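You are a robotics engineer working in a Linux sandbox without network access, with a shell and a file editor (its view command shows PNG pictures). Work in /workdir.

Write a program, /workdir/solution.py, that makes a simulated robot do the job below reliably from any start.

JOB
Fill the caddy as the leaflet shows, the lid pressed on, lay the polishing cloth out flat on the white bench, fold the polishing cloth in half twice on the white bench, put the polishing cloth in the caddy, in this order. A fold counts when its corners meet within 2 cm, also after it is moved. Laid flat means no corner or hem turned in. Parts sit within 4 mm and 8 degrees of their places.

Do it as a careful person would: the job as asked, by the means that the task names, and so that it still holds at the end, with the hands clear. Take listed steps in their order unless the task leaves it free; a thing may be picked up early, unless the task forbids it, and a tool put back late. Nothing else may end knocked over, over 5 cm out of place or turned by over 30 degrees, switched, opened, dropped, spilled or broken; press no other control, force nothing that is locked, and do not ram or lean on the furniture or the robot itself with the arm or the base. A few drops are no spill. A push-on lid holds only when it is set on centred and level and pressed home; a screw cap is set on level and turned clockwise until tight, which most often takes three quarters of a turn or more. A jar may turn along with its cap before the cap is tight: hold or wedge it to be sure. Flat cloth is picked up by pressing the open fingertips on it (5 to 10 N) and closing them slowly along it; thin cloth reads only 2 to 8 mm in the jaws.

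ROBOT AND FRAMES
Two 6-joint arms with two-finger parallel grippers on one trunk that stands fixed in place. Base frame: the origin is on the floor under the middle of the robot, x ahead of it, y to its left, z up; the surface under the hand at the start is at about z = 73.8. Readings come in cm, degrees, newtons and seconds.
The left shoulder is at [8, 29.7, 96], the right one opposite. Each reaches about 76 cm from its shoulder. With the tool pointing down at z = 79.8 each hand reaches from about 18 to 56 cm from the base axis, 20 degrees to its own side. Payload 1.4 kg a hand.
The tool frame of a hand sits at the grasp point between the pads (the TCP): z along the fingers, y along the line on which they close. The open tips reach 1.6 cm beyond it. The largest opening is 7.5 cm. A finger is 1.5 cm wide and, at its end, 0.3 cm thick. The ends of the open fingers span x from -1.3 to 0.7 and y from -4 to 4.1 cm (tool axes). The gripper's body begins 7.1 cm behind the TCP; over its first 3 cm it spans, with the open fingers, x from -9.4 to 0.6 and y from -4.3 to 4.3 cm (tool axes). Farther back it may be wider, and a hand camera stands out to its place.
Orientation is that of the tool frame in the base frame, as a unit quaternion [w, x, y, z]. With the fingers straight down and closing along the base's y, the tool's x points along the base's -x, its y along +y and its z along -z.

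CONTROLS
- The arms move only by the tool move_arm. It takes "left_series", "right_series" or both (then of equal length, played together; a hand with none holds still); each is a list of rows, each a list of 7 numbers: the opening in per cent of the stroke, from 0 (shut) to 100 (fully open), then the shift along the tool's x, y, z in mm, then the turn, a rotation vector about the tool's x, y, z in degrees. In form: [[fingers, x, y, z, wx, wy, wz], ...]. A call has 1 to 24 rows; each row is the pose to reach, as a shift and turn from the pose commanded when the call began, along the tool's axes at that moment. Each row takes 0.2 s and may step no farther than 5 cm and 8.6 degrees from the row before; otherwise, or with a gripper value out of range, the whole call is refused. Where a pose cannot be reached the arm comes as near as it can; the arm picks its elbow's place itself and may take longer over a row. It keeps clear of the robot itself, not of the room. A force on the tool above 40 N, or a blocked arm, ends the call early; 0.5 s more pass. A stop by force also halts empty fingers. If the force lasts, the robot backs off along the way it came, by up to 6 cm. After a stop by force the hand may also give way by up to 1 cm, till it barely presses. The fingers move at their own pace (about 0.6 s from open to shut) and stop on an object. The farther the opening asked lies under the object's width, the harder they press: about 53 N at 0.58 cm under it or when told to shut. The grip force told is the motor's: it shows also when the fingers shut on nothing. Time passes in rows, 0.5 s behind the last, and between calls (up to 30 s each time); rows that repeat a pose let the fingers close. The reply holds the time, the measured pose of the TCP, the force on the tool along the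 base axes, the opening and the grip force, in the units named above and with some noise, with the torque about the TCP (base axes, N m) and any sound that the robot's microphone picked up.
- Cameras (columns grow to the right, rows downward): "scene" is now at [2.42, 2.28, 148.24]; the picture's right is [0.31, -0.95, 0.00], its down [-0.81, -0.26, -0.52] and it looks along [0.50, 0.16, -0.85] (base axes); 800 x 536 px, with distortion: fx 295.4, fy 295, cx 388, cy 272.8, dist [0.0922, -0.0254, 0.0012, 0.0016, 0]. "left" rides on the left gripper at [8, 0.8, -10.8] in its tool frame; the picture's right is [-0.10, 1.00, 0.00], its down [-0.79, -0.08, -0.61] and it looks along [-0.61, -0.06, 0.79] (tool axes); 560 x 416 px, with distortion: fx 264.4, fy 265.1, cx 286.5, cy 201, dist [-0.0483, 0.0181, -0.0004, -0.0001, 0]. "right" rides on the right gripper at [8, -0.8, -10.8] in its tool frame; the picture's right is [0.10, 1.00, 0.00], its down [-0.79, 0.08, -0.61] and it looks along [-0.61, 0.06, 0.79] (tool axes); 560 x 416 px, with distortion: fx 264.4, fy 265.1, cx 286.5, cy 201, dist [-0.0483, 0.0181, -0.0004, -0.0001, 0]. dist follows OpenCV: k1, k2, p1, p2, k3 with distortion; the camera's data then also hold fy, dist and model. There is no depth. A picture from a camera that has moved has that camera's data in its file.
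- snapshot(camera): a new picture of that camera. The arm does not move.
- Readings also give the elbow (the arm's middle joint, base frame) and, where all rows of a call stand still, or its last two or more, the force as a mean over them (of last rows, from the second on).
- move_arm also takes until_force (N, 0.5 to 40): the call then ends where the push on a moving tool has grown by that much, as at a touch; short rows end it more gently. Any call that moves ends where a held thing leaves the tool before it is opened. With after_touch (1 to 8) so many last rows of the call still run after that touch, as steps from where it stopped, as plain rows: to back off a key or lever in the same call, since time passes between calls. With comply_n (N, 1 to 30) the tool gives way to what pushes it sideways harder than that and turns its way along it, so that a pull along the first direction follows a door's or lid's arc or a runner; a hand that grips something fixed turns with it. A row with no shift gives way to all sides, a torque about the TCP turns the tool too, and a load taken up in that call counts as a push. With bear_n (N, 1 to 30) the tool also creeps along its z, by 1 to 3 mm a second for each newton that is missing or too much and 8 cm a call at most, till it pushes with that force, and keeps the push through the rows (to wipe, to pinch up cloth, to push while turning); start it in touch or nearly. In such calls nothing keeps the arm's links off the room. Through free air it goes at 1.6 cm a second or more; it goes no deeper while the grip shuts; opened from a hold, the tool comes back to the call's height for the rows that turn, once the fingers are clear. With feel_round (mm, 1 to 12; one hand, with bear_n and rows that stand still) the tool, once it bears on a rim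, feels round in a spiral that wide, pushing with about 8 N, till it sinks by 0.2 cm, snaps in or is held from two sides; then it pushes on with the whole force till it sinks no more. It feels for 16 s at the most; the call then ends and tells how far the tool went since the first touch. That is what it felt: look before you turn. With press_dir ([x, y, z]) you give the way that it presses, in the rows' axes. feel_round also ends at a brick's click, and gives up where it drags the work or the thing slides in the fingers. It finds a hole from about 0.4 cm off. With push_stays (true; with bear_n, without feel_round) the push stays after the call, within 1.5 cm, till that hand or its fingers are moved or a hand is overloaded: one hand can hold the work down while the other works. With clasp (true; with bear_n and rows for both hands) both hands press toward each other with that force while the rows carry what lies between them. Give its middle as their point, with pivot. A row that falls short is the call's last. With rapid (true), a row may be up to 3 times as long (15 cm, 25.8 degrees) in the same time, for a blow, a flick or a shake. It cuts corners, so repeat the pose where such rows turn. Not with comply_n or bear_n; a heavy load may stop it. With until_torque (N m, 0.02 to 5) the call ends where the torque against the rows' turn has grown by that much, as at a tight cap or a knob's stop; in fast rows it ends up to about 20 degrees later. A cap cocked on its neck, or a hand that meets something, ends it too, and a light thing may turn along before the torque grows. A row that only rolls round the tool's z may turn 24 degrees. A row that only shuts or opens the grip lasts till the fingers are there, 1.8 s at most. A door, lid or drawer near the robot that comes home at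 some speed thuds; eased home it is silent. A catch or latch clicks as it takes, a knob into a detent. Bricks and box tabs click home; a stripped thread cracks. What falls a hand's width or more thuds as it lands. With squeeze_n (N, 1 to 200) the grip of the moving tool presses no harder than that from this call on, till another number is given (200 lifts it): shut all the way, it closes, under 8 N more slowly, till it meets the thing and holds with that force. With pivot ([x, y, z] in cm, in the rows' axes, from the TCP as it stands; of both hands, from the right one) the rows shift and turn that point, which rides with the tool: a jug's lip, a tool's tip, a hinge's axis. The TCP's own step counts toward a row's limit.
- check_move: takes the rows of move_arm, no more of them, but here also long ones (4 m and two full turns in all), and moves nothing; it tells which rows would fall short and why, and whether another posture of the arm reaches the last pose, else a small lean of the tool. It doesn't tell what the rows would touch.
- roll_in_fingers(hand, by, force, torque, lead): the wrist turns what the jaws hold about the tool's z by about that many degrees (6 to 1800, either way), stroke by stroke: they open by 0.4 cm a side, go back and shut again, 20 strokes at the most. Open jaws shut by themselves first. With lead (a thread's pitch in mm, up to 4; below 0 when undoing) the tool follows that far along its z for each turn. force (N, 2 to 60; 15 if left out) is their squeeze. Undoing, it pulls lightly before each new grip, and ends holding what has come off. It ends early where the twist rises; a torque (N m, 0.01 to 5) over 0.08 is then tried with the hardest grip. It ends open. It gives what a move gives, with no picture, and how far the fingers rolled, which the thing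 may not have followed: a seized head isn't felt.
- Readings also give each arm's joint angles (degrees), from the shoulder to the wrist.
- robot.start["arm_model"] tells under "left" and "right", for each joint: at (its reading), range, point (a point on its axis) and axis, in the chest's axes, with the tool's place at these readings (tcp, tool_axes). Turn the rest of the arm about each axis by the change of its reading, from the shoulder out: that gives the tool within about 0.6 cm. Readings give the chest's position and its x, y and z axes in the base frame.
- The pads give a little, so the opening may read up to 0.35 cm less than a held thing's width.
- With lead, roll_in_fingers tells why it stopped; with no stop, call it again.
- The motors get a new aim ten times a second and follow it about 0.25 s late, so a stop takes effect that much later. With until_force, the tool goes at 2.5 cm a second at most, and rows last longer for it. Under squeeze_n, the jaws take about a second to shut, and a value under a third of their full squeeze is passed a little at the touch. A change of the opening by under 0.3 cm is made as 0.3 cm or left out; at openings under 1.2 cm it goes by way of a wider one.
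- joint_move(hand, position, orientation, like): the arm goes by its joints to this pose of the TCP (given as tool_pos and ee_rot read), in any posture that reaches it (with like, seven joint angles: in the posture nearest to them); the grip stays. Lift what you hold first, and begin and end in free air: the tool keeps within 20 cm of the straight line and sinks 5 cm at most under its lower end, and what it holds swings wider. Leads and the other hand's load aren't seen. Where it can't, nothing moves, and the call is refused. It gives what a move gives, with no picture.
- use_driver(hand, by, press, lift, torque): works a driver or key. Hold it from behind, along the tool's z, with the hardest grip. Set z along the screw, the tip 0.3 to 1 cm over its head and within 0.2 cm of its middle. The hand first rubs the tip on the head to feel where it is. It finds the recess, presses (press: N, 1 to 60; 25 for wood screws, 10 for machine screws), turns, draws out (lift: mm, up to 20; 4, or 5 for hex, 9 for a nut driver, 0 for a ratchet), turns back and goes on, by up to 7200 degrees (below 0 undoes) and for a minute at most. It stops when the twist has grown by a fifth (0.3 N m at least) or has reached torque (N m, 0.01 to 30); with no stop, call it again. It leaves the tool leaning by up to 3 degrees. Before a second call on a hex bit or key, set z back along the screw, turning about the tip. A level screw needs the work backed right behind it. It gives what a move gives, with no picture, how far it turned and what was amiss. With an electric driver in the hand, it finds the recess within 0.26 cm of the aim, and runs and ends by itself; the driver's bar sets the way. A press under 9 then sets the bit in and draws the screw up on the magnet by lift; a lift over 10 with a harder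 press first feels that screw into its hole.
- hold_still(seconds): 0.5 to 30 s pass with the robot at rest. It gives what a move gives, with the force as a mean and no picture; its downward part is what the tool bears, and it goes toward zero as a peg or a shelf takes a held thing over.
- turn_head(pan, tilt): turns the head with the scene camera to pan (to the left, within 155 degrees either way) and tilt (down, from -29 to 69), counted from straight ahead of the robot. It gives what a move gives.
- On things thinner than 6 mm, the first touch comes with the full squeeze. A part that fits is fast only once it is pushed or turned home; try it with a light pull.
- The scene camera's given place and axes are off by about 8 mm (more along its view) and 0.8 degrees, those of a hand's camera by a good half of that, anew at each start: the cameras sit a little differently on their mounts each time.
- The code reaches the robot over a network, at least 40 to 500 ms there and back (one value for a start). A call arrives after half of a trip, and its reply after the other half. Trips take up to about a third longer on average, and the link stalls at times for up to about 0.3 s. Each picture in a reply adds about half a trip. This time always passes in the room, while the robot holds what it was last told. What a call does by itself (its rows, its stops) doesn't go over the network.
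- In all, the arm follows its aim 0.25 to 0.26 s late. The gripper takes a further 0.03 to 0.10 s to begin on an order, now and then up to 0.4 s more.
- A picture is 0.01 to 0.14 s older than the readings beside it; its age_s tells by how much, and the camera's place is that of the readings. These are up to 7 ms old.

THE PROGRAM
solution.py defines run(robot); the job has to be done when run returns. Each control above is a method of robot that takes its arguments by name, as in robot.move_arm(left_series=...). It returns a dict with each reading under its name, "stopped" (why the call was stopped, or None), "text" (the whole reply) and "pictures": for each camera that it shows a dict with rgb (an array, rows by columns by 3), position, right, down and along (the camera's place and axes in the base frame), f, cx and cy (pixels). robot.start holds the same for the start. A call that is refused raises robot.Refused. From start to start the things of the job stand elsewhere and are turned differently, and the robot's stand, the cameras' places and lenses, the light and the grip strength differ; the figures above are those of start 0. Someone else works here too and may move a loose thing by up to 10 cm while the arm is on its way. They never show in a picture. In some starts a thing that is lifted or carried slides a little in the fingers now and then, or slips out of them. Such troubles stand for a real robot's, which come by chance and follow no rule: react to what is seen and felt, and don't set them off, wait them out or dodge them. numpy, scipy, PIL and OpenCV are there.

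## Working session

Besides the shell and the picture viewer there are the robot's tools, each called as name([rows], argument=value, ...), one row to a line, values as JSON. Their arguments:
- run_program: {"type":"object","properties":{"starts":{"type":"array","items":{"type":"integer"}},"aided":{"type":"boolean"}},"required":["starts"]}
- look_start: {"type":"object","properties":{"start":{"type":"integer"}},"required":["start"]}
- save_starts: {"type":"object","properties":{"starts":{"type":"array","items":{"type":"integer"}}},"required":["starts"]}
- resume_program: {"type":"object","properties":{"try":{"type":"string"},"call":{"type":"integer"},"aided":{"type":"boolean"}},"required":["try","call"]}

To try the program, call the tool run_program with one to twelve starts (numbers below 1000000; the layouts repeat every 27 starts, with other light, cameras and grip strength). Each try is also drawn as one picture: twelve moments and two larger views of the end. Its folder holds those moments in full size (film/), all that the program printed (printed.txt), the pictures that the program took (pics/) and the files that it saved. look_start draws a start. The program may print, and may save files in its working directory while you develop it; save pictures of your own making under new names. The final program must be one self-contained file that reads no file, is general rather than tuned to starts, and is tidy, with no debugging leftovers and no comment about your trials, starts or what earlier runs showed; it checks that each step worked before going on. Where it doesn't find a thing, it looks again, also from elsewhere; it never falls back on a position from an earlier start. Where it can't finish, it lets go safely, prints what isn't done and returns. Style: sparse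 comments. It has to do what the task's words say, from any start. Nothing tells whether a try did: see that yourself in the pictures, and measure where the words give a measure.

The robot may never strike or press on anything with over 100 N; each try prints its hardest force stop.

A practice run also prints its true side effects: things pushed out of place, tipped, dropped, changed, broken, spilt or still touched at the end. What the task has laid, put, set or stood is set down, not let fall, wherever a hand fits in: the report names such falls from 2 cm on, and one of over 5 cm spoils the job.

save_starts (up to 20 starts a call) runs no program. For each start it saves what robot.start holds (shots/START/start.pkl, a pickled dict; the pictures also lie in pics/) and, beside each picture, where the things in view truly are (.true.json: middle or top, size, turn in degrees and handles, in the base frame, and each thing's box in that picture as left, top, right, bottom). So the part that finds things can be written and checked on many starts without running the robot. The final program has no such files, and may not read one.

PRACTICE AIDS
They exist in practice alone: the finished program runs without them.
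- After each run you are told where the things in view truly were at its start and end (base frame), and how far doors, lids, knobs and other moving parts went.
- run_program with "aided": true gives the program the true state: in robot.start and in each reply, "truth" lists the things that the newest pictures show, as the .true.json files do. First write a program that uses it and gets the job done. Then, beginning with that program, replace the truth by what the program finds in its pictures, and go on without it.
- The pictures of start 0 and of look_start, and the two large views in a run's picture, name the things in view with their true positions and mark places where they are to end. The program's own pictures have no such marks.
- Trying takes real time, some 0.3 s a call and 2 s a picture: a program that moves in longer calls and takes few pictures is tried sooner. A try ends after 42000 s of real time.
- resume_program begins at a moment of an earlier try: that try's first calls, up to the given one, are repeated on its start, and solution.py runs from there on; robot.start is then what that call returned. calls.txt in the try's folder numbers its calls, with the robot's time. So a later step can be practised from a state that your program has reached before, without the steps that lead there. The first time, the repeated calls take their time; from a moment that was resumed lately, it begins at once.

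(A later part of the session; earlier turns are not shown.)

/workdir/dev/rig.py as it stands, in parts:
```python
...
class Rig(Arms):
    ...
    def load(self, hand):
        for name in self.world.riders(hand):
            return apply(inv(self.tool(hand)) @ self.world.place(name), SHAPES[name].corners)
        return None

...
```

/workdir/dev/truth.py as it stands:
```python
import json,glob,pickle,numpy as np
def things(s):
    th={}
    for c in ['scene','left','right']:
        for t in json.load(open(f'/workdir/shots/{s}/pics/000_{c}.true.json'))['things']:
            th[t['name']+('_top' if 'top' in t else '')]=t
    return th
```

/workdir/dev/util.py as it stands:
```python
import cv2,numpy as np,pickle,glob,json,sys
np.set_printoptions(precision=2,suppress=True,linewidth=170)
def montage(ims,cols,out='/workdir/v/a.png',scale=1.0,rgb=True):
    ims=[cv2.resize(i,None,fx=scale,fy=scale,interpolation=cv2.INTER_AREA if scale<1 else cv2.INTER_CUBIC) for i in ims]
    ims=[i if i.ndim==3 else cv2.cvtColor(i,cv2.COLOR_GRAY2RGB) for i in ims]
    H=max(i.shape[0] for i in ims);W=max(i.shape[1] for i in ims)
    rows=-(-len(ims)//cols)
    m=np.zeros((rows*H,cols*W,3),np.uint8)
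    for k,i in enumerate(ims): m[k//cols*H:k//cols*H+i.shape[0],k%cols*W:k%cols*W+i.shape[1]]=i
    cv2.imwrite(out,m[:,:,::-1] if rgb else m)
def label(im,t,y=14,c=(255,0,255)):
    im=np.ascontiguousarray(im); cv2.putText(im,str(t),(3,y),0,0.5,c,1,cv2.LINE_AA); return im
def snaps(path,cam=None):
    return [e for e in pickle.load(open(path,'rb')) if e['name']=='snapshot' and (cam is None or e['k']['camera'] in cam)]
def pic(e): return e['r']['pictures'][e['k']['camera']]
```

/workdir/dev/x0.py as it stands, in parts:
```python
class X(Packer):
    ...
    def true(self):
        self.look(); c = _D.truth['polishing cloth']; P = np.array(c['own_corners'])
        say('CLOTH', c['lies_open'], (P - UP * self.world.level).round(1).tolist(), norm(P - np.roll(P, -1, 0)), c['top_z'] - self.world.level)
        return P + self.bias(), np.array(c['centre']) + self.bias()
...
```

```bash
cd /workdir && cat dev/find.py dev/outline.py dev/hands.py
```

```text
# ---------------------------------------------------------------- finding things

def ramp(v, a, b):
    return np.clip((v - a) / (b - a), 0, 1)


def plane_grid(T, half, cell):
    a, b = (np.arange(-h, h + 1e-6, cell) for h in half)
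    return apply(T, np.stack([*np.meshgrid(a, b, indexing="ij"), np.zeros((len(a), len(b)))], -1))


def find_bench(view, level):
    """The place (x, y, yaw) of a bright rectangle of the bench's size."""
    bright = np.log(view.smooth.min(2) + 10)
    ahead = heading(view.T[:3, 2])
    deep, wide = np.round(BENCH_HALF).astype(int)
    px = view.project(plane_grid(pose(rot_z(ahead), toward(ahead) * 52 + UP * level), (16, 40), 1.0))
    white = np.percentile(sample(bright, px)[view.shows(px)], 75)
    best = (-np.inf, None)
    for yaw in ahead + np.arange(-36, 37, 1.5):
        grid = plane_grid(pose(rot_z(yaw), toward(ahead) * 62 + UP * level), (80, 95), 1.0)
        px = view.project(grid)
        seen = ndimage.binary_erosion(view.shows(px), iterations=2) * (90 / norm(grid - view.T[:3, 3])) ** 2
        flat = np.minimum(sample(bright, px) - white, 0)
        pale = (2 * ramp(flat, -1.0, -0.2) - 1) * seen
        score = 2 * ndimage.uniform_filter(pale, (2 * deep, 2 * wide), mode="constant")
        for axis, (half, other) in enumerate(((deep, wide), (wide, deep))):
            rise = np.clip(np.roll(flat, -2, axis) - np.roll(flat, 2, axis), -0.9, 0.9) * seen
            rise = ndimage.uniform_filter1d(rise, 2 * other, 1 - axis, mode="constant")
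            rise = ndimage.uniform_filter1d(rise, 3, axis)
            score = score + np.roll(rise, half, axis) - np.roll(rise, -half, axis)
        score, grid = score[deep:-deep, wide:-wide], grid[deep:-deep, wide:-wide]
        at = np.unravel_index(np.argmax(score), score.shape)
        if score[at] > best[0]:
            best = (score[at], [*grid[at][:2], yaw])
    return best[1]


def bench_white(view, bench, bare):
    """The bare bench's colour in a picture, and how much of it shows."""
    px = view.project(plane_grid(bench @ pose(p=[-12, 0, 0]), (21, 45), 1.5)).reshape(-1, 2)
    colours = sample(view.smooth, px)[view.shows(px) & (sample(np.float32(bare), px) > 0.9)]
    colours = colours[colours.min(1) > 0.62 * colours.max(1)]
    if len(colours) < 40:
        return np.zeros(3), 0.0
    least = colours.min(1)
    low, high = np.percentile(least, [55, 90])
    return colours[(least >= low) & (least <= high)].mean(0), (len(colours) / 1000) ** 2


def colour_maps(view):
    """How much each pixel looks like each colour, judged against the bench's white."""
    if not hasattr(view, "colours"):
        r, g, b = cv2.split(np.log((view.smooth + 6) / (view.white + 6).astype(np.float32)))
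        red, gold, light = r - g, g - b, np.maximum(r, g)
        warm = red + gold
        view.colours = {
            "green": ramp(red, -0.06, -0.17),
            "yellow": ramp(gold - red, 0.15, 0.3) * ramp(red, -0.08, 0) * ramp(light, -0.9, -0.5),
            "cloth": ramp(gold - 1.2 * red, 0.15, 0.45) * ramp(red, -0.06, 0.02),
            "red": ramp(red - 0.8 * gold, 0.06, 0.2),
            "brown": ramp(red, 0.03, 0.13) * ramp(light, -0.35, -0.6),
            "black": ramp(light, -0.15, -0.55) * ramp(np.abs(warm), 0.35, 0.2),
            "wood": ramp(red, 0.03, 0.1) * ramp(warm, 0.12, 0.27) * ramp(gold - 1.5 * red, 0.3, 0.15),
            "olive": ramp(warm, 0.08, 0.2) * ramp(red, -0.02, 0.04) * ramp(light, -0.1, -0.3),
            "pale": ramp(light, -0.95, -0.45) * ramp(np.abs(red), 0.16, 0.08),
            "bristle": ramp(light, -0.5, -0.2) * ramp(np.abs(warm - 0.16), 0.25, 0.08),
        }
    return view.colours


def resting(name, fallen):
    """The poses in which a thing may rest over the origin."""
    shape = SHAPES[name]
    if not fallen:
        return [pose(rot_z(a)) for a in ([0] if isinstance(shape, Lathe) else range(0, 180, 6 if name == "caddy" else 20))]
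    if isinstance(shape, Box):
        sides = [(rot_y(90), shape.half[0]), (rot_x(90), shape.half[1])]
    else:
        (foot, _), (belly, z) = shape.profile[0], shape.profile[np.argmax(shape.profile[:, 0])]
        rise = (belly - foot) / z if z > 1 else 0.0
        sides = [(rot_y(90 - np.degrees(rise)), foot + rise * shape.height / 2)]
    return [pose(rot_z(a) @ R, UP * z) @ pose(p=-UP * shape.height / 2)
            for R, z in sides for a in range(0, 360 // len(sides), 15)]


def likely_places(view, name, bench, fallen=False, count=4):
    """Poses at which the picture has a thing's colours, with other colours round them."""
    shape, maps = SHAPES[name], colour_maps(view)
    cell = 1.5 if name == "caddy" else 0.8 if fallen or isinstance(shape, Box) else 0.5
    grid = plane_grid(bench @ pose(p=[-7, 0, 0]), BENCH_HALF - [7, 0], cell)
    main = max(shape.skin(), key=lambda band: band[0] not in ("pale", "bristle"))[0]
    px = view.project(grid + UP * min(shape.height / 4, 1.0))
    apart = cv2.distanceTransform(np.uint8(cv2.blur(maps[main] * view.clear, (3, 3)) < 0.5), cv2.DIST_L2, 3)
    near = sample(apart, px) < max(shape.radius, shape.height / 2) * view.focal[0] / norm(grid - view.T[:3, 3])
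    spots = grid[near & (np.abs(px - view.centre) < 1.1 * view.centre).all(-1)]
    found = []
    for rest in resting(name, fallen) if len(spots) else []:
        shares, sights = [], []
        for colour, P, N in shape.skin():
            P = spots[:, None] + apply(rest, P)
            px = view.project(P)
            facing = ramp((unit(view.T[:3, 3] - P) * (N @ rest[:3, :3].T)).sum(-1), 0.1, 0.5)
            weight = facing * view.shows(px)
            shares.append(((sample(maps[colour], px) * weight).sum(1) + 0.3) / (weight.sum(1) + 0.5))
            sights.append([weight.sum(1), facing.sum(1)])
        seen, whole = np.sum(sights, 0)
        px = view.project(spots[:, None] + apply(rest, shape.corners))
        ways = ring([0, 0, 0], 1, 12)[0][:, :2]
        outer = np.take_along_axis(px, np.argmax(px @ ways.T, 1)[..., None], 1)
        margin = (0.7 + 0.08 * shape.radius) * view.focal[0] / norm(spots - view.T[:3, 3])
        outer = outer + ways * margin[:, None, None]
        outer = np.concatenate([outer, (outer + np.roll(outer, 1, 1)) / 2], 1)
        spill = (sample(maps[main], outer) * view.shows(outer)).mean(1)
        score = np.prod(shares, 0) ** (1 / len(shares)) * (1 - spill) * ramp(seen / (whole + 1e-6), 0.2, 0.7)
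        found += [(score[k], shifted(rest, spots[k]), spots[k]) for k in np.argsort(-score)[:400] if score[k] > 0.3]
    best = []
    for entry in sorted(found, key=lambda e: -e[0]):
        if len(best) < count and all(norm(entry[2] - other[2]) > max(shape.radius, 2.0) for other in best):
            best.append(entry)
    return [entry[:2] for entry in best]


def find_thing(view, name, bench, taken=(), fallen=False):
    """The best pose of a thing on the bench by colours and edges, away from taken spots, and its score."""
    shape, back = SHAPES[name], inv(view.T)
    spread = np.array([1.2, 1.2, 4.0] if name == "caddy" else [0.5, 0.5, 14.0])
    best = (0.0, None)
    for colour, T in likely_places(view, name, bench, fallen, 2 if name == "caddy" else 4):
        middle = apply(T, UP * shape.height / 2)
        if any(SHAPES[other].distance(apply(inv(at), middle)) < 0 for other, at in taken):
            continue
        for turn in {"caddy": (0, 180), "cork": (0, 45, 90, 135), "stand": (0, 30, 60)}.get(name, (0,)):
            def place(y):
                dx, dy, spin = y[:3] * spread
                moved = middle + [dx, dy, 0] + unit(middle - view.T[:3, 3]) * 0.7 * y[3]
                return pose(rot_z(turn + spin), moved) @ shifted(T, -middle)

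            fit = locate(view, shape, lambda y: back @ place(y), 4)
            if fit is not None and fit.support[0] * colour ** 0.5 > best[0]:
                best = (fit.support[0] * colour ** 0.5, place(fit.x * [1, 1, 1, 0]))
    return best


def find_leaflet(view, bench):
    P, D = SHAPES["leaflet"].edges(None)
    spots = plane_grid(bench @ pose(p=[12, 0, 0]), (11, 28), 0.8).reshape(-1, 3)
    maps, best = edge_maps(view), (0.0, None)
    for turn in range(-24, 25, 3):
        R = bench[:3, :3] @ rot_z(turn)
        px = view.project(spots[:, None] + P @ R.T)
        along = view.project(spots[:, None] + (P + 0.1 * D) @ R.T) - px
        kind = np.round(np.arctan2(along[..., 0], -along[..., 1]) / (np.pi / 8)).astype(int) % 8
        c = np.clip(np.round(px).astype(int), 0, [view.width - 1, view.height - 1])
        score = maps[kind, c[..., 1], c[..., 0]].mean(1)
        if score.max() > best[0]:
            best = (score.max(), pose(R, spots[np.argmax(score)]))
    return best


def cloth_mask(view, bare=True):
    """The larger yellow patches."""
    mask = np.uint8((cv2.blur(colour_maps(view)["cloth"], (3, 3)) > 0.5) & bare)
    _, labels, stats, _ = cv2.connectedComponentsWithStats(mask)
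    areas = np.r_[0, stats[1:, cv2.CC_STAT_AREA]]
    return (areas > max(40, 0.03 * areas.max()))[labels]


def heap_points(view, bench, bare):
    """Points in the crumpled cloth, to keep clear of."""
    grid = plane_grid(bench @ pose(p=UP * 2), BENCH_HALF, 1.5).reshape(-1, 3)
    mask = ndimage.binary_erosion(cloth_mask(view, bare), iterations=3)
    return grid[sample(np.float32(mask), view.project(grid)) > 0.5]


# ---------------------------------------------------------------- the cloth's outline

CLOTH_SIDE = 29.2
LEVEL = np.array([1.0, 1.0, 0.0])


def left_of(v):
    return np.cross(UP, v)


class Vertex:
    """A tip of the outline; square tells how much it looks like a free corner of the cloth."""

    def __init__(self, index, point, inward, square):
        self.index, self.point, self.inward, self.square = index, point, inward, square


class Outline:
    """The cloth's rim in one picture, laid onto a level plane; it runs anticlockwise."""

    CELL, STEP = 0.125, 0.25

    def __init__(self, view, plane, half, bare):
        self.plane, self.half = plane, np.array(half, float)
        grid = plane_grid(plane, half, self.CELL)
        px = view.project(grid)
        self.known = view.shows(px) & (apply(inv(view.T), grid)[..., 2] > 1) & (sample(np.float32(bare), px) > 0.5)
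        r, g, b = cv2.split(view.smooth / view.white.astype(np.float32))
        rich = (np.minimum(r, g) - b) / (0.5 * (r + g) + 0.04)
        rough = cloth_mask(view, bare & view.clear)
        full = np.median(rich[rough]) if rough.any() else 1.0
        near = cv2.dilate(np.uint8(rough), np.ones((5, 5), np.uint8))
        self.mask = ndimage.binary_fill_holes((sample(rich * near, px) > 0.42 * full) & self.known)
        self.area = self.mask.sum() * self.CELL ** 2
        self.inside = cv2.distanceTransform(np.uint8(np.pad(self.known, 1)), cv2.DIST_L2, 3)[1:-1, 1:-1] * self.CELL
        rims = cv2.findContours(np.uint8(self.mask), cv2.RETR_EXTERNAL, cv2.CHAIN_APPROX_NONE)[0]
        self.rims = [self.trace(rim) for rim in sorted(rims, key=cv2.contourArea, reverse=True) if len(rim) > 50]
        self.points, self.seen = self.rims[0] if self.rims else (np.zeros((0, 3)), np.zeros(0, bool))

    def trace(self, rim):
        cells = rim[::-1 if cv2.contourArea(rim, True) > 0 else 1, 0, ::-1].astype(float)
        cells = ndimage.gaussian_filter1d(cells, 1.2, axis=0, mode="wrap")
        run = np.r_[0, np.cumsum(norm(np.diff(cells, axis=0)))] * self.CELL
        cells = np.column_stack([np.interp(np.arange(0, run[-1], self.STEP), run, c) for c in cells.T])
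        return self.place(cells), sample(self.inside, cells[:, ::-1]) > 0.4

    def place(self, cells):
        return apply(self.plane, np.c_[cells * self.CELL - self.half, np.zeros(len(cells))])

    def share(self, points):
        """How many of these points show, and how many of those show cloth, as shares."""
        px = ((apply(inv(self.plane), points)[:, :2] + self.half) / self.CELL)[:, ::-1]
        known = sample(self.inside, px) > 0.2
        return known.mean(), (sample(np.float32(self.mask), px) * known).sum() / max(known.sum(), 1)

    def stretch(self, index, first, last):
        return self.points[(index + np.arange(round(first / self.STEP), round(last / self.STEP) + 1)) % len(self.points)]

    def vertices(self):
        P, found = self.points, []
        legs = [unit(np.roll(P, -k * 10, 0) - P) for k in (1, -1)]
        bend = np.degrees(np.arctan2(np.cross(legs[0], legs[1])[:, 2], (legs[0] * legs[1]).sum(1))) % 360
        for i in np.flatnonzero((bend == ndimage.minimum_filter1d(bend, 17, mode="wrap")) & (bend < 145) & self.seen):
            ahead, behind = self.stretch(i, 0.75, 6), self.stretch(i, -6, -0.75)[::-1]
            ways = [unit(leg[-1] - leg[0]) for leg in (ahead, behind)]
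            crooked = max(np.abs((leg - leg[0]) @ left_of(way)).max() for leg, way in zip((ahead, behind), ways))
            angle = np.degrees(np.arccos(ways[0] @ ways[1]))
            flaws = ((angle - 90) / 16) ** 2 + ((bend[i] - 94) / 18) ** 2 + (crooked / 0.4) ** 2
            found.append(Vertex(i, P[i], unit(legs[0][i] + legs[1][i]), 1 / (1 + flaws)))
        return found

    def bulge(self, a, b):
        """How far the rim strays from the straight line between two vertices."""
        count = len(self.points)
        between = self.points[(a.index + np.linspace(0, wrap(b.index - a.index, count), 40).astype(int)) % count]
        return np.abs((between - a.point) @ left_of(unit(b.point - a.point))).max()

    def box(self):
        """The middle, the two axes and the two lengths of the rectangle that fits the rim best."""
        P = self.points
        way = np.roll(P, -8, 0) - np.roll(P, 8, 0)
        yaw = np.degrees(np.angle(np.exp(4j * np.arctan2(way[:, 1], way[:, 0])).sum())) / 4
        axes = rot_z(yaw).T[:2]
        ends = np.array([[np.median(P[-left_of(unit(way)) @ axis * sign > 0.7] @ axis) for sign in (-1, 1)] for axis in axes])
        return ends.mean(1) @ axes + UP * P[0, 2], axes, ends[:, 1] - ends[:, 0]

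    def tip(self, point, inward, within=3.5):
        """The outermost seen point of the rim near this one, or None."""
        best = None
        for P, seen in self.rims:
            depth = (P - point) @ inward
            peak = depth == ndimage.minimum_filter1d(depth, 17, mode="wrap")
            for p in P[peak & ndimage.minimum_filter1d(seen, 3, mode="wrap") & (norm((P - point) * LEVEL) < within)]:
                best = p if best is None or norm(p - point) < norm(best - point) else best
        return best

    def corner(self, point, legs, lengths=(9, 9)):
        """Finds a square corner again by its two edges. Gives it with their directions, or None."""
        if not self.rims:
            return None
        P = np.vstack([P[seen] for P, seen in self.rims])
        N = np.vstack([left_of(unit(np.roll(P, -3, 0) - np.roll(P, 3, 0)))[seen] for P, seen in self.rims])
        legs = np.array(legs)
        for band in (3.5, 2.0, 1.0, 0.6, 0.5):
            local = (P - point) @ legs.T
            rows, misses = [np.diag([0.05, 0.05, 6.0])], [np.zeros(3)]
            for k in (0, 1):
                on = (np.abs(local[:, 1 - k]) < band) & (N @ legs[1 - k] > 0.9)
                on &= (local[:, k] > 1 - band) & (local[:, k] < lengths[k])
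                if on.sum() < 5:
                    return None
                weight = 1 / np.hypot(1, local[on, k] / 4) / np.hypot(1, 3 * local[on, 1 - k] / band)
                turn = local[on, k] * (left_of(legs[k]) @ legs[1 - k])
                rows.append(np.c_[np.tile(legs[1 - k, :2], (on.sum(), 1)), turn] * weight[:, None])
                misses.append(local[on, 1 - k] * weight)
            dx, dy, turn = np.linalg.lstsq(np.vstack(rows), np.concatenate(misses), rcond=None)[0]
            point, legs = point + [dx, dy, 0], legs @ rot_z(np.degrees(turn)).T
        return point, legs


def box_corners(middle, axes, size):
    return middle + (np.array([[-1, -1], [1, -1], [1, 1], [-1, 1]]) * size / 2) @ axes


# ---------------------------------------------------------------- handling cloth

FINGERTIP = np.array([0.0, 0.0, 1.4])


def tips_at(point, R):
    """The tool's pose with the lowest of its fingertips at the point."""
    tips = FINGER_OUTLINE[2:5] * [1, 0, 1] @ R.T
    weight = np.exp((tips[:, 2].min() - tips[:, 2]) / 0.25)
    return pose(R, point - np.r_[(weight @ tips / weight.sum())[:2], tips[:, 2].min()])


def joint_slack(q):
    return -1.0 if q is None else min((q - JOINT_MIN).min(), (JOINT_MAX - q).min())


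def least_lean():
    """How far the fingers have to lean outward, by their distance from the arm's root and their height."""
    far, high = np.arange(20, 81, 4), np.arange(70, 127, 7)
    table = [[next((lean for lean in range(-40, 100, 2) if joint_slack(ik("left", pose(
        tool_axes(0, lean), arm_root("left") * [1, 1, 0] + [d, 0, z]) @ pose(p=-FINGERTIP))) > 7), 110)
        for z in high] for d in far]
    return interpolate.RectBivariateSpline(far, high, table, kx=1, ky=1)


LEAST_LEAN = least_lean()


def aloft(hand, point, azimuth, tilt=0.0):
    """The tool's pose with the fingertips at the point, as near to the wanted axes as the arm allows."""
    out = point - arm_root(hand)
    ahead = heading(out)
    roll = np.clip(wrap(azimuth - ahead), -105, 105)
    lack = max(LEAST_LEAN.ev(norm(out[:2]), point[2]) - tilt * np.cos(np.radians(roll)), 0)
    return pose(rot_z(ahead) @ rot_y(-lack) @ tool_axes(roll, tilt), point) @ pose(p=-FINGERTIP)


def apart(qs):
    """The free space between the two arms."""
    (a, size_a), (b, size_b) = (limb_balls(hand, qs[hand]) for hand in HANDS)
    palms = [apply(fk(hand, qs[hand]), [[-4.4, 0, -8], [-1, 0, -2]]) for hand in HANDS]
    between = spatial.distance.cdist(np.vstack([a, palms[0]]), np.vstack([b, palms[1]]))
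    return (between - np.r_[size_a, 5.5, 2.5][:, None] - np.r_[size_b, 5.5, 2.5]).min()
```

```bash
cd /workdir && cat dev/x0.py dev/x3.py dev/x5.py dev/x6.py dev/p1.py dev/debug.py dev/build.py dev/state.py dev/mkstate.py dev/h2.py dev/h3.py dev/sh.py dev/lg | cut -c1-260
```

```text
class X(Packer):
    def tips_at(self, point, R):
        tips = FINGER_OUTLINE[2:5] * [1, 0, 1] @ R.T
        w = np.exp(-(tips[:, 2] - tips[:, 2].min()) / 0.25)
        return pose(R, point - np.r_[(w @ tips / w.sum())[:2], tips[:, 2].min()])
    def touch(self, goals, force):
        self.follow({h: [(q, self.grip[h]) for q in self.line(h, shifted(T, UP * 0.8), 1.5)] for h, T in goals.items()}, free=False)
        self.follow({h: [(q, self.grip[h]) for q in self.line(h, shifted(T, UP * 0.0), 0.5)] for h, T in goals.items()}, free=False)
        at = {h: self.solve(h, T, False) for h, T in goals.items()}
        for k in range(3):
            self.play({h: [(self.pushing(h, at[h], -UP * force), self.grip[h])] * 2 for h in goals})
            sunk = {h: self.world.tool(h, at[h])[2, 3] - self.tool(h)[2, 3] for h in goals}
            for h, T in goals.items(): dbg("at", self, h, "touch", T)
            if max(sunk.values()) < 0.2: break
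            at = {h: self.solve(h, shifted(T, UP * (self.tool(h)[2, 3] - T[2, 3])), False) for h, T in goals.items()}
    def pinch(self, goals, opening, force=7, squeeze=7):
        for h, T in goals.items(): self.travel(h, shifted(T, UP * 6), opening)
        self.touch(goals, force)
        for h in goals: self.look(h)
        self.play({h: [(self.order[h], 0.0)] * 2 for h in goals}, squeeze_n=squeeze)
        for h in goals: dbg("say", self, h, "shut")
        self.play({h: [(self.order[h], 0.0)] * 2 for h in goals}, squeeze_n=200)
        for h in goals: dbg("say", self, h, "shut"); self.look(h)
    def carry(self, goals, step=2.0):
        n = max(len(self.line(h, T, step, ease=False)) for h, T in goals.items())
        return self.follow({h: [(self.solve(h, blend(self.tool(h), T, t), False), self.grip[h]) for t in np.linspace(0, 1, n + 1)[1:]] for h, T in goals.items()}, free=False)
    def true(self):
        self.look(); c = _D.truth['polishing cloth']; P = np.array(c['own_corners'])
        say('CLOTH', c['lies_open'], (P - UP * self.world.level).round(1).tolist(), norm(P - np.roll(P, -1, 0)), c['top_z'] - self.world.level)
        return P + self.bias(), np.array(c['centre']) + self.bias()
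    def bias(self):
        return apply(self.world.place('caddy'), UP * 1.5) - _D.truth['caddy']['centre']
    def B(self, depth, left, z=0):
        return apply(self.bench, [depth - BENCH_HALF[0], BENCH_HALF[1] - left, z])
    def top(self, tag, hand=None):
        v = self.look(hand); c = _D.truth['polishing cloth']; P = np.array(c['own_corners']) + self.bias()
        d, l = np.meshgrid(np.arange(48, -3, -1 / 7), np.arange(-1, 64, 1 / 7), indexing='ij')
        G = apply(self.bench, np.stack([d - BENCH_HALF[0], BENCH_HALF[1] - l, 0 * d], -1))
        im = sample(v.rgb, v.project(G))
        for k, p in enumerate(P):
            a = self.DL(v.at_height(v.project(p), self.world.level))
            at = (int((a[1] + 1) * 7), int((48 - a[0]) * 7))
            cv2.circle(im, at, 2, (0, 0, 255), -1); cv2.putText(im, str(k), (at[0] + 3, at[1] - 3), 0, 0.4, (0, 0, 255), 1)
        dbg('image', self, tag, im)
        say('TOP', tag, c['lies_open'], [self.DL(p).round(1).tolist() for p in P], norm(P - np.roll(P, -1, 0)).round(1))
        return P, np.array(c['centre']) + self.bias()
    def DL(self, p):
        a = apply(inv(self.bench), p); return np.array([a[0] + BENCH_HALF[0], BENCH_HALF[1] - a[1], a[2]])
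    def reach(self, hand, p, az=None, tilt=25, wa=1.0, per=180):
        best = (np.inf, None); ahead = heading(p - arm_root(hand))
        for a in range(-110, 111, 10):
            for t in (-12, 0, 12, 25, 35, 42, 48):
                T = self.tips_at(p, tool_axes(ahead + a, t))
                cost = abs(t - tilt) + (abs(a) if az is None else wa * abs(wrap(ahead + a - az, per)) + 0.1 * abs(a))
                if cost < best[0]:
                    q = self.solve(hand, T)
                    if q is not None and self.solve(hand, shifted(T, UP * 4)) is not None and self.room(hand, [q], 3, skip=[OTHER[hand]])[0] > 0.5: best = (cost, T)
        if best[1] is None: say('NO REACH', hand, self.DL(p)); return self.tips_at(p, tool_axes(ahead, 48))
        return best[1]
    def drop(self, hands, gap=3.0):
        self.play({h: [(self.order[h], gap)] * 2 for h in hands})
        self.carry({h: shifted(self.tool(h), UP * 8) for h in hands})
    def nip(self, h, T, opening, force=7, squeeze=7, hard=200, lift=3.0, pics=False):
        self.travel(h, shifted(T, UP * 3), opening)
        self.touch({h: T}, force)
        if pics: self.look(h)
        self.jaws(h, 0.0, 2, squeeze_n=squeeze); g = [self.gap(h)]
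        if hard: self.jaws(h, 0.0, 1, squeeze_n=hard); g.append(self.gap(h))
        if pics: self.look(h)
        self.carry({h: shifted(T, UP * lift)}, 1.0); g.append(self.gap(h))
        return g
    def corners(self, hand=None):
        self.look(hand); return np.array(_D.truth['polishing cloth']['own_corners']) + self.bias()
    def tip(self, h): return apply(self.tool(h), FINGERTIP)
    def az(self, h):
        R = self.tool(h)[:3, :3]; return heading(R[:, 1]) - 90
    def sweep(self, ways, step=2.0):
        """ways: {hand: [T...]}; tips move on straight lines"""
        rows = {h: [] for h in ways}; at = {h: self.tool(h) @ pose(p=FINGERTIP) for h in ways}
        for k in range(len(next(iter(ways.values())))):
            to = {h: ways[h][k] @ pose(p=FINGERTIP) for h in ways}
            d = [untwist(inv(at[h]) @ to[h]) for h in ways]
            n = int(max(max(norm(v[:3]) / step, norm(v[3:]) / 6) for v in d)) + 1
            for h in ways: rows[h] += [(self.solve(h, blend(at[h], to[h], t) @ pose(p=-FINGERTIP), False), self.grip[h]) for t in np.linspace(0, 1, n + 1)[1:]]
            at = to
        return self.follow(rows, free=False)
    def pair(self, spots):
        opts = {}
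        for h, (p, az) in spots.items():
            opts[h] = []
            for a in range(-110, 111, 10):
                for t in (-12, 5, 20, 35, 47):
                    a0 = heading(p - arm_root(h)) + a; T = tips_at(p, tool_axes(a0, t)); q = self.solve(h, T)
                    if joint_slack(q) > 3 and self.room(h, [q], 4.5, skip=[OTHER[h]])[0] > 0.5: opts[h].append((abs(t + 12) * .5 + abs(wrap(a0 - az, 180)), T, q))
        best = min(((a[0] + b[0] + 30 * max(0, 7 - apart({'left': a[2], 'right': b[2]})), a[1], b[1]) for a in opts['left'] for b in opts['right']), key=lambda e: e[0])
        say('PAIR', best[0]); return {'left': best[1], 'right': best[2]}
    def near(self, h, p, out, tag=None):
        v = self.look(h); o = Outline(v, pose(self.bench[:3, :3], np.r_[p[:2], self.world.level + 0.1]), (7, 7), np.ones_like(v.clear))
        Q = o.place(np.argwhere(o.mask))
        if tag: self.tiles.append(cv2.putText(np.ascontiguousarray(sample(v.rgb, v.project(plane_grid(o.plane, (7, 7), 0.125)))[::-1, ::-1]), tag, (2, 10), 0, 0.35, (255, 0, 255), 1))
        if not len(Q): return p
        c = Q[np.argmax(Q @ out)]; c[2] = self.world.level
        return c
    def sheet(self, tag, cols=8):
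        T = self.tiles + [0 * self.tiles[0]] * (-len(self.tiles) % cols)
        dbg('image', self, tag, np.vstack([np.hstack(T[k:k + cols]) for k in range(0, len(T), cols)])); self.tiles = []
    def take(self, h, c, e1, e2, kind='e', tilt=-12, pics=False, bite=2.6, side=1.0, face=None):
        i = unit(e1 + e2)
        for n in range(4):
            opening = 4.0 + max(0, bite - 3)
            def goal(c):
                p, y = {'d': (c + i * (1.9 + .3 * n), np.cross(UP, i)), 'e': (c + e2 * (side + .25 * n) + e1 * (bite + .2 * n - opening / 2), e1), 'f': (c + e1 * (side + .25 * n) + e2 * (bite + .2 * n - opening / 2), e2)}[kind]
                ahead = heading(p - arm_root(h) if face is None else face)
                for t in sorted(range(-36, 49, 6), key=lambda t: abs(t - tilt)):
                    T = tips_at(p, tool_axes(ahead + wrap(heading(y) - 90 - ahead, 180), t))
                    if joint_slack(self.solve(h, shifted(T, UP * 5))) > 3: return T
                say('NO REACH', h); return T
            c = np.r_[c[:2], self.world.level]
            self.travel(h, shifted(goal(c), UP * 5), opening); c = self.near(h, c, -i); T = goal(c)
            self.glide(h, shifted(T, UP * 1.5)); self.touch({h: T}, 5)
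            self.jaws(h, 0.0, 1, squeeze_n=20); g = [self.gap(h)]
            self.jaws(h, 0.0, 1, squeeze_n=200); g.append(self.gap(h))
            self.sweep({h: [shifted(T, UP * 2 + e1 * 2.0 + e2 * .5)]}, 1.0); g.append(self.gap(h)); say('TAKE', h, kind, g, 'tilt %.0f' % np.degrees(np.arcsin(-T[2, 0])))
            if pics: self.look(h)
            if g[-1] > 0.11: return c
    def unreel(self, ends, n=7, height=9.0, tilts=(-12, -12)):
        W = {}
        for h, b in ends.items():
            a, az = self.tip(h), self.az(h)
            W[h] = [aloft(h, a + (b - a) * (1 - np.cos(np.pi * t)) / 2 + UP * height * np.sin(np.pi * t), az, tilts[0] + t * (tilts[1] - tilts[0])) for t in np.linspace(0, 1, n + 1)[1:]]
        self.sweep(W, 1.5); self.sweep({h: w[-1:] for h, w in W.items()})
    def edge(self, h, c, inward, bite=2.4, tilt=-12, face=None, opening=4.0, force=5):
        for n in range(4):
            p = np.r_[c[:2], self.world.level] + inward * (bite + .3 * n - opening / 2)
            ahead = heading(p - arm_root(h) if face is None else face)
            for t in sorted(range(-36, 49, 6), key=lambda t: abs(t - tilt)):
                T = tips_at(p, tool_axes(ahead + wrap(heading(inward) - 90 - ahead, 180), t))
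                if joint_slack(self.solve(h, shifted(T, UP * 5))) > 3: break
            self.travel(h, shifted(T, UP * 5), opening); self.glide(h, shifted(T, UP * 1.5)); self.touch({h: T}, force); self.look(h)
            self.jaws(h, 0.0, 1, squeeze_n=20); g = [self.gap(h)]
            self.jaws(h, 0.0, 1, squeeze_n=200); g.append(self.gap(h))
            self.sweep({h: [shifted(T, UP * 2 + inward * 1.5)]}, 1.0); g.append(self.gap(h)); say('EDGE', h, g, t); self.look(h)
            if g[-1] > 0.11: return
def run(robot):
    r = restore(X, robot); z = r.world.level
    pass
    for k in range(3):
        P, c = r.top('a'); S = {}
        for h, k in (('left', 3), ('right', 2)):
            i = unit((c - P[k]) * [1, 1, 0]); p = P[k] + i * 2.0; p[2] = z; S[h] = (p, heading(i))
        G = r.pair(S); g = [r.nip(h, G[h], 4.5, 5, pics=True) for h in HANDS]
        P = r.corners(); say('NIP', g, P[:, 2] - z)
        if min(x[-1] for x in g) > 0.13: break
        r.drop(HANDS); r.park()
    az = {h: r.az(h) for h in HANDS}
    def both(*W): return {h: [aloft(h, r.B(d, 34 - SIDE[h] * half, zz), az[h]) for d, half, zz in W] for h in HANDS}
    r.sweep(both((8, 10, 34)))
    for k in np.arange(11, 18.1, 0.5):
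        r.sweep(both((8, k, 34))); far = norm(r.tip('left') - r.tip('right'))
        say('STRETCH', 2 * k, far, [r.state[h + '_wrist_force'][1] for h in HANDS], [r.gap(h) for h in HANDS])
        if 2 * k - far > 2.0: break
    r.top('hang'); half = far / 2 - 0.5
    r.sweep(both((8, half, 34), (0, half, 31), (8, half, 26), (28, half, 4), (32, half, 1)))
    r.drop(HANDS); r.park(); P, c = r.top('flat')
    dbg("stage", r, "a")
def run(robot):
    r = restore(X, robot); z = r.world.level; r.tiles = []; F = np.array([1, 1, 0])
    P = r.corners()
    u = unit((P[2] - P[3]) * F); v = -np.cross(UP, u); P[:, 2] = z
    if MODE == 0:
        r.take('left', P[3], u, v); r.take('right', P[2], -u, v)
        r.unreel({'left': P[0] + 2.6 * u - 1.5 * v + 1.5 * UP, 'right': P[1] - 2.6 * u - 1.5 * v + 1.5 * UP}, tilts=(30, 50))
    if MODE == 1:
        r.take('left', P[0], u, -v, 'f', 0, bite=2.2, face=u); r.take('right', P[1], -u, -v, 'f', 12, bite=2.2, face=-u)
        r.unreel({'left': P[3] + 0.6 * u + 2.5 * v + UP, 'right': P[2] - 0.6 * u + 2.5 * v + UP}, tilts=(6, 6))
    if MODE == 2:
        r.take('left', P[0], u, -v); r.take('right', P[1], -u, -v)
        az = heading(r.bench[:3, 0])
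        def both(*W): return {h: [aloft(h, r.B(d, 36 - SIDE[h] * 12.3, zz), az, t) for d, zz, t in W] for h in HANDS}
        r.sweep(both((14, 18, 0), (10, 31, 0), (5, 31, 0), (10, 28, 0), (22, 16, 0), (22, 14, 0)), 1.5)
        P, c = r.top('half'); P[:, 2] = z; u = unit(P[2] - P[3]); v = -np.cross(UP, u)
        for h in HANDS: r.look(h)
        r.sweep({h: [aloft(h, (P[2] + P[3]) / 2 - SIDE[h] * 12.3 * u - v * d + UP * zz, heading(-v), -12) for d, zz in ((9, 11), (3, 4), (1, 1), (1, 1))] for h in HANDS}, 1.5)
    for h in HANDS: r.look(h)
    r.play({h: [(r.order[h], 4.0)] * 2 for h in HANDS})
    for h in HANDS: r.look(h)
    r.drop(HANDS, 4.0); r.park(); P, c = r.top('fold1'); dbg("stage", r, "fold1"); say('MEET', norm(P[0] - P[3]), norm(P[1] - P[2]))
MODE = 2
def run(robot):
    r = restore(X, robot); z = r.world.level; r.tiles = []; F = np.array([1, 1, 0])
    P = r.corners(); h = 'left'
    u = unit((P[2] - P[3]) * F); v = -np.cross(UP, u); P[:, 2] = z; d = 6.0
    r.edge(h, P[3] + v * d, u, 4.2, opening=3.6, force=8)
    a, b, az = r.tip(h), P[2] + v * d - 4.2 * u + UP * 1.3, r.az(h)
    def lean(T, k): return pose(rot_vec(-v * k) @ T[:3, :3], apply(T, FINGERTIP)) @ pose(p=-FINGERTIP)
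    W = [lean(aloft(h, a + (b - a) * (1 - np.cos(np.pi * t)) / 2 + UP * 7 * np.sin(np.pi * t), az, 40), 0 * t) for t in np.linspace(0, 1, 8)[1:]]
    r.sweep({h: W}, 1.5); r.sweep({h: W[-1:]})
    r.look(h); r.jaws(h, 3.6); r.look(h)
    r.sweep({h: [shifted(W[-1], u * 7 - UP * 0.2)]}, 0.7); r.look(h)
    r.drop([h], 4.0); r.park(); P, c = r.top('fold2'); dbg("stage", r, "fold2")
    P[:, 2] = z; h = 'right'
    r.edge(h, P[2] + v * 6, -u, 6.3, opening=5.0, force=10)
    C = r.world.place('caddy'); m = apply(C, TRAY_MIDDLE); w = C[:3, 0]; az = r.az(h); az2 = az + wrap(heading(w) - heading(u))
    r.sweep({h: [aloft(h, r.tip(h) + UP * 15 - u * 5, az), aloft(h, m + UP * 17 - w * 8, az2)]}); r.top('hang', h)
    r.sweep({h: [aloft(h, m + UP * 10 - w * 6, az2), aloft(h, m + UP * 5 + w * 1, az2), aloft(h, m + UP * 1.0 + w * 3.5, az2)]}, 1.2); r.look(h)
    r.drop([h], 5.0); r.glide(h, aloft(h, m + UP * 18, az2), grip=7.5); r.look(h); r.park(); r.top('end')


def run(robot):
    rig = Packer(robot)
    rig.find_room()
    for hand in HANDS:
        rig.calibrate(hand)
    for name in PARTS:
        rig.fit(name)
        dbg("stage", rig, name)
    rig.park()
    rig.look()
    dbg("stage", rig, "filled")


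import time as _time, pickle as _pickle, os as _os, traceback as _tb
np.set_printoptions(precision=2, suppress=True, linewidth=200)
_N = {'tin':'beeswax tin','lid':'tin lid','brush':'round wax brush','flask':'small oil flask','cork':'cork block','stand':'brush stand','caddy':'caddy','cloth':'polishing cloth'}
class _D:
    log = None; calls = 0; truth = {}; clock = 0; replies = []; last = {}; notes = []
class Spy:
    def __init__(self, robot):
        self.r = robot; self.start = robot.start; self.Refused = robot.Refused; self.note(robot.start, 'start', {})
    def note(self, r, name, k):
        t = r.get('truth')
        for x in ((t['things'] if isinstance(t, dict) else t) if t else []):
            _D.truth[x['name'] + ('_top' if 'top' in x else '')] = x
        _D.clock = r.get('clock', _D.clock); _D.last = r
        slim = {a: b for a, b in r.items() if a not in ('pictures', 'text')}
        slim['pictures'] = {c: {a: b for a, b in p.items() if a != 'rgb'} for c, p in r.get('pictures', {}).items()}
        _D.replies.append((name, k, slim))
        odd = {a: b for a, b in slim.items() if b and not a.startswith(('left_', 'right_', 'chest', 'head', 'clock', 'truth', 'pictures', 'arm_model')) and 'joints allow' not in a and 'stops so far' not in a}
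        if odd and _D.calls > getattr(_D, 'quiet', 0): _D.quiet = _D.calls + 6 * ('stopped' not in odd); say('  !', str(odd).replace(' hand out of reach, approached as far as the arm can', '')[:110])
    def __getattr__(self, name):
        def f(**k):
            r = getattr(self.r, name)(**k); _D.calls += 1; self.note(r, name, k); return r
        return f
def say(*a):
    if _D.log is None: _D.log = open('log.txt', 'w')
    print('%d %.0fs' % (_D.calls, _D.clock), *[('%.2f' % x if isinstance(x, float) else x) for x in a], file=_D.log, flush=True)
def _err(rig, name):
    t = _D.truth.get(_N.get(name))
    if t is None or name not in rig.world.on: return ''
    return 'err %s' % (apply(rig.world.place(name), UP * SHAPES[name].height / 2) - t['centre'])
def dbg(kind, rig, *a):
    if kind == 'follow':
        paths, why = a
        say('    follow', *['%s n%d %s' % (h[0], len(p), rig.q[h] - p[-1][0]) for h, p in paths.items()], why or '')
    elif kind == 'look':
        a[0].n = _D.calls
        _D.replies[-1][2]['view'] = dict(T=a[0].T, white=getattr(a[0], 'white', None), q=dict(rig.q), bench=rig.bench if 'bench' in rig.world.slot else None, tools={h: rig.tool(h) for h in HANDS}, gaps={h: rig.gap(h) for h in HANDS}, clear=np.packbits(a[0].cle
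    elif kind == 'observe':
        view, name, support = a
        say('   obs', view.hand, name, float(support), _err(rig, name))
        if support < 0.62:
            im = view.rgb.copy(); im[~view.clear] //= 2
            for p in np.round(edge_pixels(view, SHAPES[name], inv(view.T) @ rig.world.place(name))[1]).astype(int): im[p[1]:p[1] + 2, p[0]:p[0] + 2] = (255, 0, 255)
            cv2.imwrite('o%03d_%s.jpg' % (view.n, name), im[:, :, ::-1])
    elif kind == 'track': say('  track', a[0].hand, a[1], float(a[2]), a[3] is not None and a[3][:3, 3], a[3] is not None and a[3][2, 2] < .9 and 'LYING')
    elif kind == 'route': say('   route', a[0], a[1], float(a[2]), a[3])
    elif kind == 'plan':
        b = a[1]; say('PLAN', a[0], float(b[0]), *((b[1], b[2].tilt, b[2].azimuth, b[3], b[4] is not None and b[4][:3, 3]) if len(b) > 2 else a[2:]))
    elif kind == 'at': say('  at', a[1], (rig.tool(a[0]) - a[2])[:3, 3], rig.state[a[0] + '_wrist_force'])
    elif kind == 'align': say('  align', *a)
    elif kind == 'say': say('  ', a[1], rig.tool(a[0])[:3, 3], rig.gap(a[0]), rig.state[a[0] + '_wrist_force'])
    elif kind == 'slip': say('SLIP', a[0]); _D.notes.append('%d:%s' % (_D.calls, a[0]))
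    elif kind == 'stage':
        say('STAGE', *a); _D.notes.append('%s@%d' % (a[0], _D.calls))
        _pickle.dump({k: v.__dict__ if k == 'world' else v for k, v in rig.__dict__.items() if k not in ('robot', 'state')}, open('state_%s.pkl' % a[0], 'wb'))
    elif kind == 'image': cv2.imwrite('c%03d_%s.jpg' % (_D.calls, a[0]), a[1][:, :, ::-1])
    elif 'dbg_' + kind in globals(): globals()['dbg_' + kind](rig, *a)
    else: say(kind, *a)
_run = run
def run(robot):
    t = _time.time()
    try:
        _run(Spy(robot))
    except Exception:
        say(_tb.format_exc()); print(_tb.format_exc().splitlines()[-1])
    print(' '.join(_D.notes)[-400:], 'real %.0fs' % (_time.time() - t))
    _pickle.dump(_D.replies, open('replies.pkl', 'wb'))
import sys,re,os
mods=['kin','view','shapes','body','world','find','rig','parts']+[m for m in ('outline','hands','cloth') if os.path.exists(f'/workdir/dev/{m}.py')]
final=sys.argv[1]=='final'
src=''.join(open(f'/workdir/dev/{m}.py').read() for m in mods+(['job'] if final else sys.argv[1:]+['debug']))
if final: src=re.sub(r'(?m)^ *dbg\(.*\n','',src)
compile(src,'solution.py','exec')
open('/workdir/solution.py','w').write(src);print(src.count('\n'),'lines')


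import pickle, base64, zlib
_STATES = b'eJycvHc8UNH/P072KomsbEL2zLzHzs6IsrL33kXJTlaRiET2iKzKyj1IJVIRRSFkFiGyEr8+7y79Hu/fz+f7rftH9yHnHOee87qv+zzP1/P1CsW/IUyK85/LIoXnYgpPPK53yv/c8N3sHfxS4g97+Lt7nRe0tPX0sRd093fzc7b28bE+nxJPbuljb+vp4evn42/rl3I9JZ7gPy1T4ok87H43uZ6ihROVooxrk3I5xSCFRwtXizAqxYk4
def restore(cls, robot):
    rig = cls.__new__(cls); Arms.__init__(rig, robot); q = dict(rig.q)
    s = min(pickle.loads(zlib.decompress(base64.b64decode(_STATES))), key=lambda s: sum(norm(s['q'][h] - q[h]) for h in HANDS))
    w = World.__new__(World); w.__dict__.update(s.pop('world')); rig.__dict__.update(s); rig.world = w; rig.q = w.q = q
    return rig
import sys,pickle,base64,zlib,glob,numpy as np
# mkstate run:start:stage ...  -> dev/state.py
S=[]
for a in sys.argv[1:]:
    n,s,st=a.split(':');d=glob.glob(f'/workdir/runs/{int(n):03d}_start{s}*')[0]
    S.append(pickle.load(open(f'{d}/state_{st}.pkl','rb')))
open('/workdir/dev/state.py','w').write('''

import pickle, base64, zlib
_STATES = %r
def restore(cls, robot):
    rig = cls.__new__(cls); Arms.__init__(rig, robot); q = dict(rig.q)
    s = min(pickle.loads(zlib.decompress(base64.b64decode(_STATES))), key=lambda s: sum(norm(s['q'][h] - q[h]) for h in HANDS))
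    w = World.__new__(World); w.__dict__.update(s.pop('world')); rig.__dict__.update(s); rig.world = w; rig.q = w.q = q
    return rig
''' % base64.b64encode(zlib.compress(pickle.dumps(S))))
from lib import *
import base64,zlib
def load_state(n,s,st,cls=None):
    cls=cls or Packer
    s=pickle.load(open(run_dir(n,s)+f'/state_{st}.pkl','rb'));rig=cls.__new__(cls)
    w=World.__new__(World);w.__dict__.update(s.pop('world'));rig.__dict__.update(s);rig.world=w;w.q=rig.q
    rig.state={h+'_finger_gap':0.2 for h in HANDS};rig.heap=rig.heap[:0]
    return rig
if __name__=='__main__':
    r=load_state(14,3,'a');R=replies(run_dir(14,3))
    for n in (86,87,94,95,96,99):
        r.read(R[n][2]);a,ra=limb_balls('left',r.q['left']);b,rb=limb_balls('right',r.q['right'])
        D=spatial.distance.cdist(a,b)-ra[:,None]-rb;i,j=np.unravel_index(D.argmin(),D.shape)
        print(n,round(D.min(),1),i//5,j//5,r.q['left'].round(),r.q['right'].round())
    for z in (1,8,16,24,32,38,44):
        row=[]
        for d in range(24,76,4):
            ok=[l for l in range(-45,100,5) if (lambda q:q is not None and min((q-JOINT_MIN).min(),(JOINT_MAX-q).min())>4)(ik('left',pose(tool_axes(0,l),arm_root('left')*[1,1,0]+[d,0,74+z])@pose(p=[0,0,-1.4])))]
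            row.append('%d:%s'%(d,'%d..%d'%(ok[0],ok[-1]) if ok else '-'))
        print(z,*row)
from h2 import *
ims=[]
for n,s,c in ((12,3,1),(12,3,26),(13,3,43),(15,6,1),(16,6,4),(16,6,37),(17,6,33),(18,6,37),(20,6,27),(20,6,61),(22,6,90),(23,6,34),(26,6,22),(27,6,23)):
    v=get_view(run_dir(n,s),c);B=v.info['bench'];t=time.time()
    o=Outline(v,B@pose(p=[-12,15,0.1]),(25,33),np.ones_like(v.clear));V=o.vertices();t=time.time()-t
    im=sample(v.rgb,v.project(plane_grid(o.plane,o.half,o.CELL)));px=lambda P:np.round((apply(inv(o.plane),P)[...,:2]+o.half)/o.CELL).astype(int)
    for p in px(o.points): im[p[0],p[1]]=(255,0,0)
    im=np.ascontiguousarray(im[::-1,::-1]);H,W=im.shape[:2]
    for x in V: p=px(x.point);cv2.putText(im,'%.0f'%(x.square*100),(W-p[1],H-p[0]),0,.55,(0,0,255),2)
    m,ax,sz=o.box();C=box_corners(m,ax,sz);T=np.array(v.truth['polishing cloth']['own_corners'])
    print(n,c,round(o.area/CLOTH_SIDE**2,2),v.truth['polishing cloth']['lies_open'],sz.round(1),spatial.distance.cdist(C,o.points).min(1).round(1),round(t,2))
    ims.append(label(im,n))
montage(ims,5,scale=.6)
from lib import *
# sh.py cols scale run:start:call,call ...
ims=[]
for a in sys.argv[3:]:
    n,s,c=a.split(':');d=run_dir(n,s)
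    for k in c.split(','):
        if '-' in k:
            lo,hi=map(int,k.split('-'));ks=[x for x in looks(d) if lo<=x<=hi]
        elif k.isdigit(): ks=[int(k)]
        else:
            ims+=[label(cv2.imread(f)[:,:,::-1],os.path.basename(f)[:-4]) for f in sorted(glob.glob(f'{d}/{k}*.jpg'))];continue
        for x in ks:
            im=get_view(d,x).rgb
            if im.shape[1]==800: im=im[20:436,120:680]
            ims.append(label(im,f'{s}:{x}'))
montage(ims,int(sys.argv[1]),scale=float(sys.argv[2]))
#!/bin/bash
# lg run start from to [exclude]
d=$(ls -d /workdir/runs/$(printf %03d $1)_start$2* | head -1)
awk -v a=$3 -v b=$4 '$1+0>=a&&$1+0<=b' $d/log.txt | grep -v "${5:-zzzz}" | cut -c1-${6:-130} | tr -s ' '
```

```bash
cd /workdir && cat dev/lib.py | cut -c1-240; ls runs | tail -12; python - <<'E'
import json
t=json.load(open('/workdir/shots/0/pics/000_scene.true.json')) if __import__('os').path.exists('/workdir/shots/0/pics/000_scene.true.json') else None
print([x for x in (t['things'] if isinstance(t,dict) else t) if 'cloth' in x['name'] or x['name']=='caddy'])
E
```

```text
import sys,time,os; sys.path.insert(0,'/workdir/dev')
from util import *
from truth import things
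MODS=[m for m in ('kin','view','shapes','body','world','find','rig','parts','outline','hands','cloth','job') if os.path.exists(f'/workdir/dev/{m}.py')]
def dbg(*a,**k): pass
for m in MODS: exec(compile(open(f'/workdir/dev/{m}.py').read(),f'/workdir/dev/{m}.py','exec'))
NAMES={'tin':'beeswax tin','lid':'tin lid','brush':'round wax brush','flask':'small oil flask','cork':'cork block','stand':'brush stand','caddy':'caddy'}
def joints(st,h):
    a=st[h+'_joint angles'];s=SIDE[h]
    return np.array([-s*a[0],a[1],a[3],a[4],s*(a[5]-90),-s*a[6]])
def mask_robot(v,st):
    B=inv(v.T);m=v.hull(apply(B,SHELF.corners+SHELF_AT),3)
    for h in HANDS:
        q=joints(st,h)
        for a,b,r in limbs(h,q): m|=v.hull(apply(B,np.vstack([a+BALL*(r+.7),b+BALL*(r+.7)])),3)
        for P in gripper_parts(7.5): m|=v.hull(apply(B@fk(h,q),P),5)
    v.clear=~m
def draw(v,shape,T,im,c=(255,0,255)):
    _,px,_=edge_pixels(v,shape,T)
    for p in np.round(px).astype(int): im[p[1],p[0]]=c
def run_dir(n,s): return glob.glob(f'/workdir/runs/{int(n):03d}_start{s}*')[0]
_R={}
def replies(d):
    if d not in _R: _R[d]=pickle.load(open(d+'/replies.pkl','rb'))
    return _R[d]
def looks(d): return [k for k,r in enumerate(replies(d)) if r[0]=='snapshot']
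def get_view(d,n):
    name,k,r=replies(d)[n];cam=k['camera'];p=dict(r['pictures'][cam])
    F=[f for f in sorted(glob.glob(d+'/pics/*.png'),key=lambda f:int(os.path.basename(f).split('_')[0])) if not os.path.basename(f).startswith('000')]
    L=looks(d);p['rgb']=cv2.imread(F[L.index(n)-len(L)])[:,:,::-1].copy()
    v=View(p);v.hand=None if cam=='scene' else cam;i=v.info=r.get('view');v.n=n
    if i:
        v.T=i['T'];v.white=i['white'];v.clear=np.unpackbits(i['clear'])[:v.height*v.width].reshape(v.height,v.width)>0
    t=r.get('truth');v.truth={x['name']+('_top' if 'top' in x else ''):x for x in ((t['things'] if isinstance(t,dict) else t) if t else [])}
    return v
016_start6
017_start6
018_start6
019_start6
020_start6
021_start6
022_start6
023_start6
024_start6
025_start6
026_start6
027_start6
[{'name': 'caddy', 'centre': [46.2, -12.1, 75.3], 'size': [21.4, 29.4, 3.0], 'yaw': -82.0, 'tilt': 0, 'foot_top_z': [73.8, 76.8], 'box': [443, 257, 538, 363]}, {'name': 'polishing cloth', 'centre': [40.2, 47.3, 75.9], 'corners': [[48.3, 49.0, 78.1], [35.2, 53.2, 75.5], [27.5, 44.0, 73.9], [38.1, 39.5, 74.7]], 'top_z': 79.5, 'own_corners': [[43.9, 43.3, 73.9], [48.3, 48.9, 75.6], [37.1, 49.9, 78.7], [27.5, 44.0, 73.9]], 'lies_open': 0.22, 'box': [255, 234, 304, 304]}, {'name': 'caddy', 'top': [42.2, -12.6, 74.4], 'size': [19.6, 19.6], 'yaw': -82.0}]
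```

```bash
cd /workdir && ls shots/0 shots/0/pics; cat dev/h1.py | cut -c1-240
```

```text
shots/0:
pics
start.pkl

shots/0/pics:
000_left.json
000_left.png
000_left.true.json
000_right.json
000_right.png
000_right.true.json
000_scene.json
000_scene.png
000_scene.true.json
from lib import *
ims=[]
for s in list(range(0,40)):
    st=pickle.load(open(f'/workdir/shots/{s}/start.pkl','rb'))
    best=None
    for cam in ('left',):
        t=json.load(open(f'/workdir/shots/{s}/pics/000_{cam}.true.json'));t=t['things'] if isinstance(t,dict) else t
        c=[x for x in t if x['name']=='polishing cloth']
        if not c: continue
        c=c[0];v=View(st['pictures'][cam]);P=np.array(c['own_corners']);px=v.project(P)
        b=c['box']
        if b[0]>3 and b[2]<556 and b[1]>3 and b[3]<330:
            im=v.rgb.copy()
            for k,p in enumerate(px.astype(int)): cv2.putText(im,str(k),tuple(p-[4,-4]),0,0.45,(0,0,255),1)
            m=np.array([(b[0]+b[2])/2,(b[1]+b[3])/2]);im=cv2.getRectSubPix(im,(230,230),tuple(m))
            ims.append(label(im,s))
    t=json.load(open(f'/workdir/shots/{s}/pics/000_scene.true.json'));t=t['things'] if isinstance(t,dict) else t
    c=[x for x in t if x['name']=='polishing cloth']
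    if c and s%2==0:
        P=np.array(c[0]['own_corners']);print(s,norm(P-np.roll(P,-1,0)).round(1),(P[:,2]-P[:,2].min()).round(1),round(heading(P[0]-P[3])),c[0]['lies_open'])
print(len(ims));montage(ims[:12],4,scale=1.6)
```

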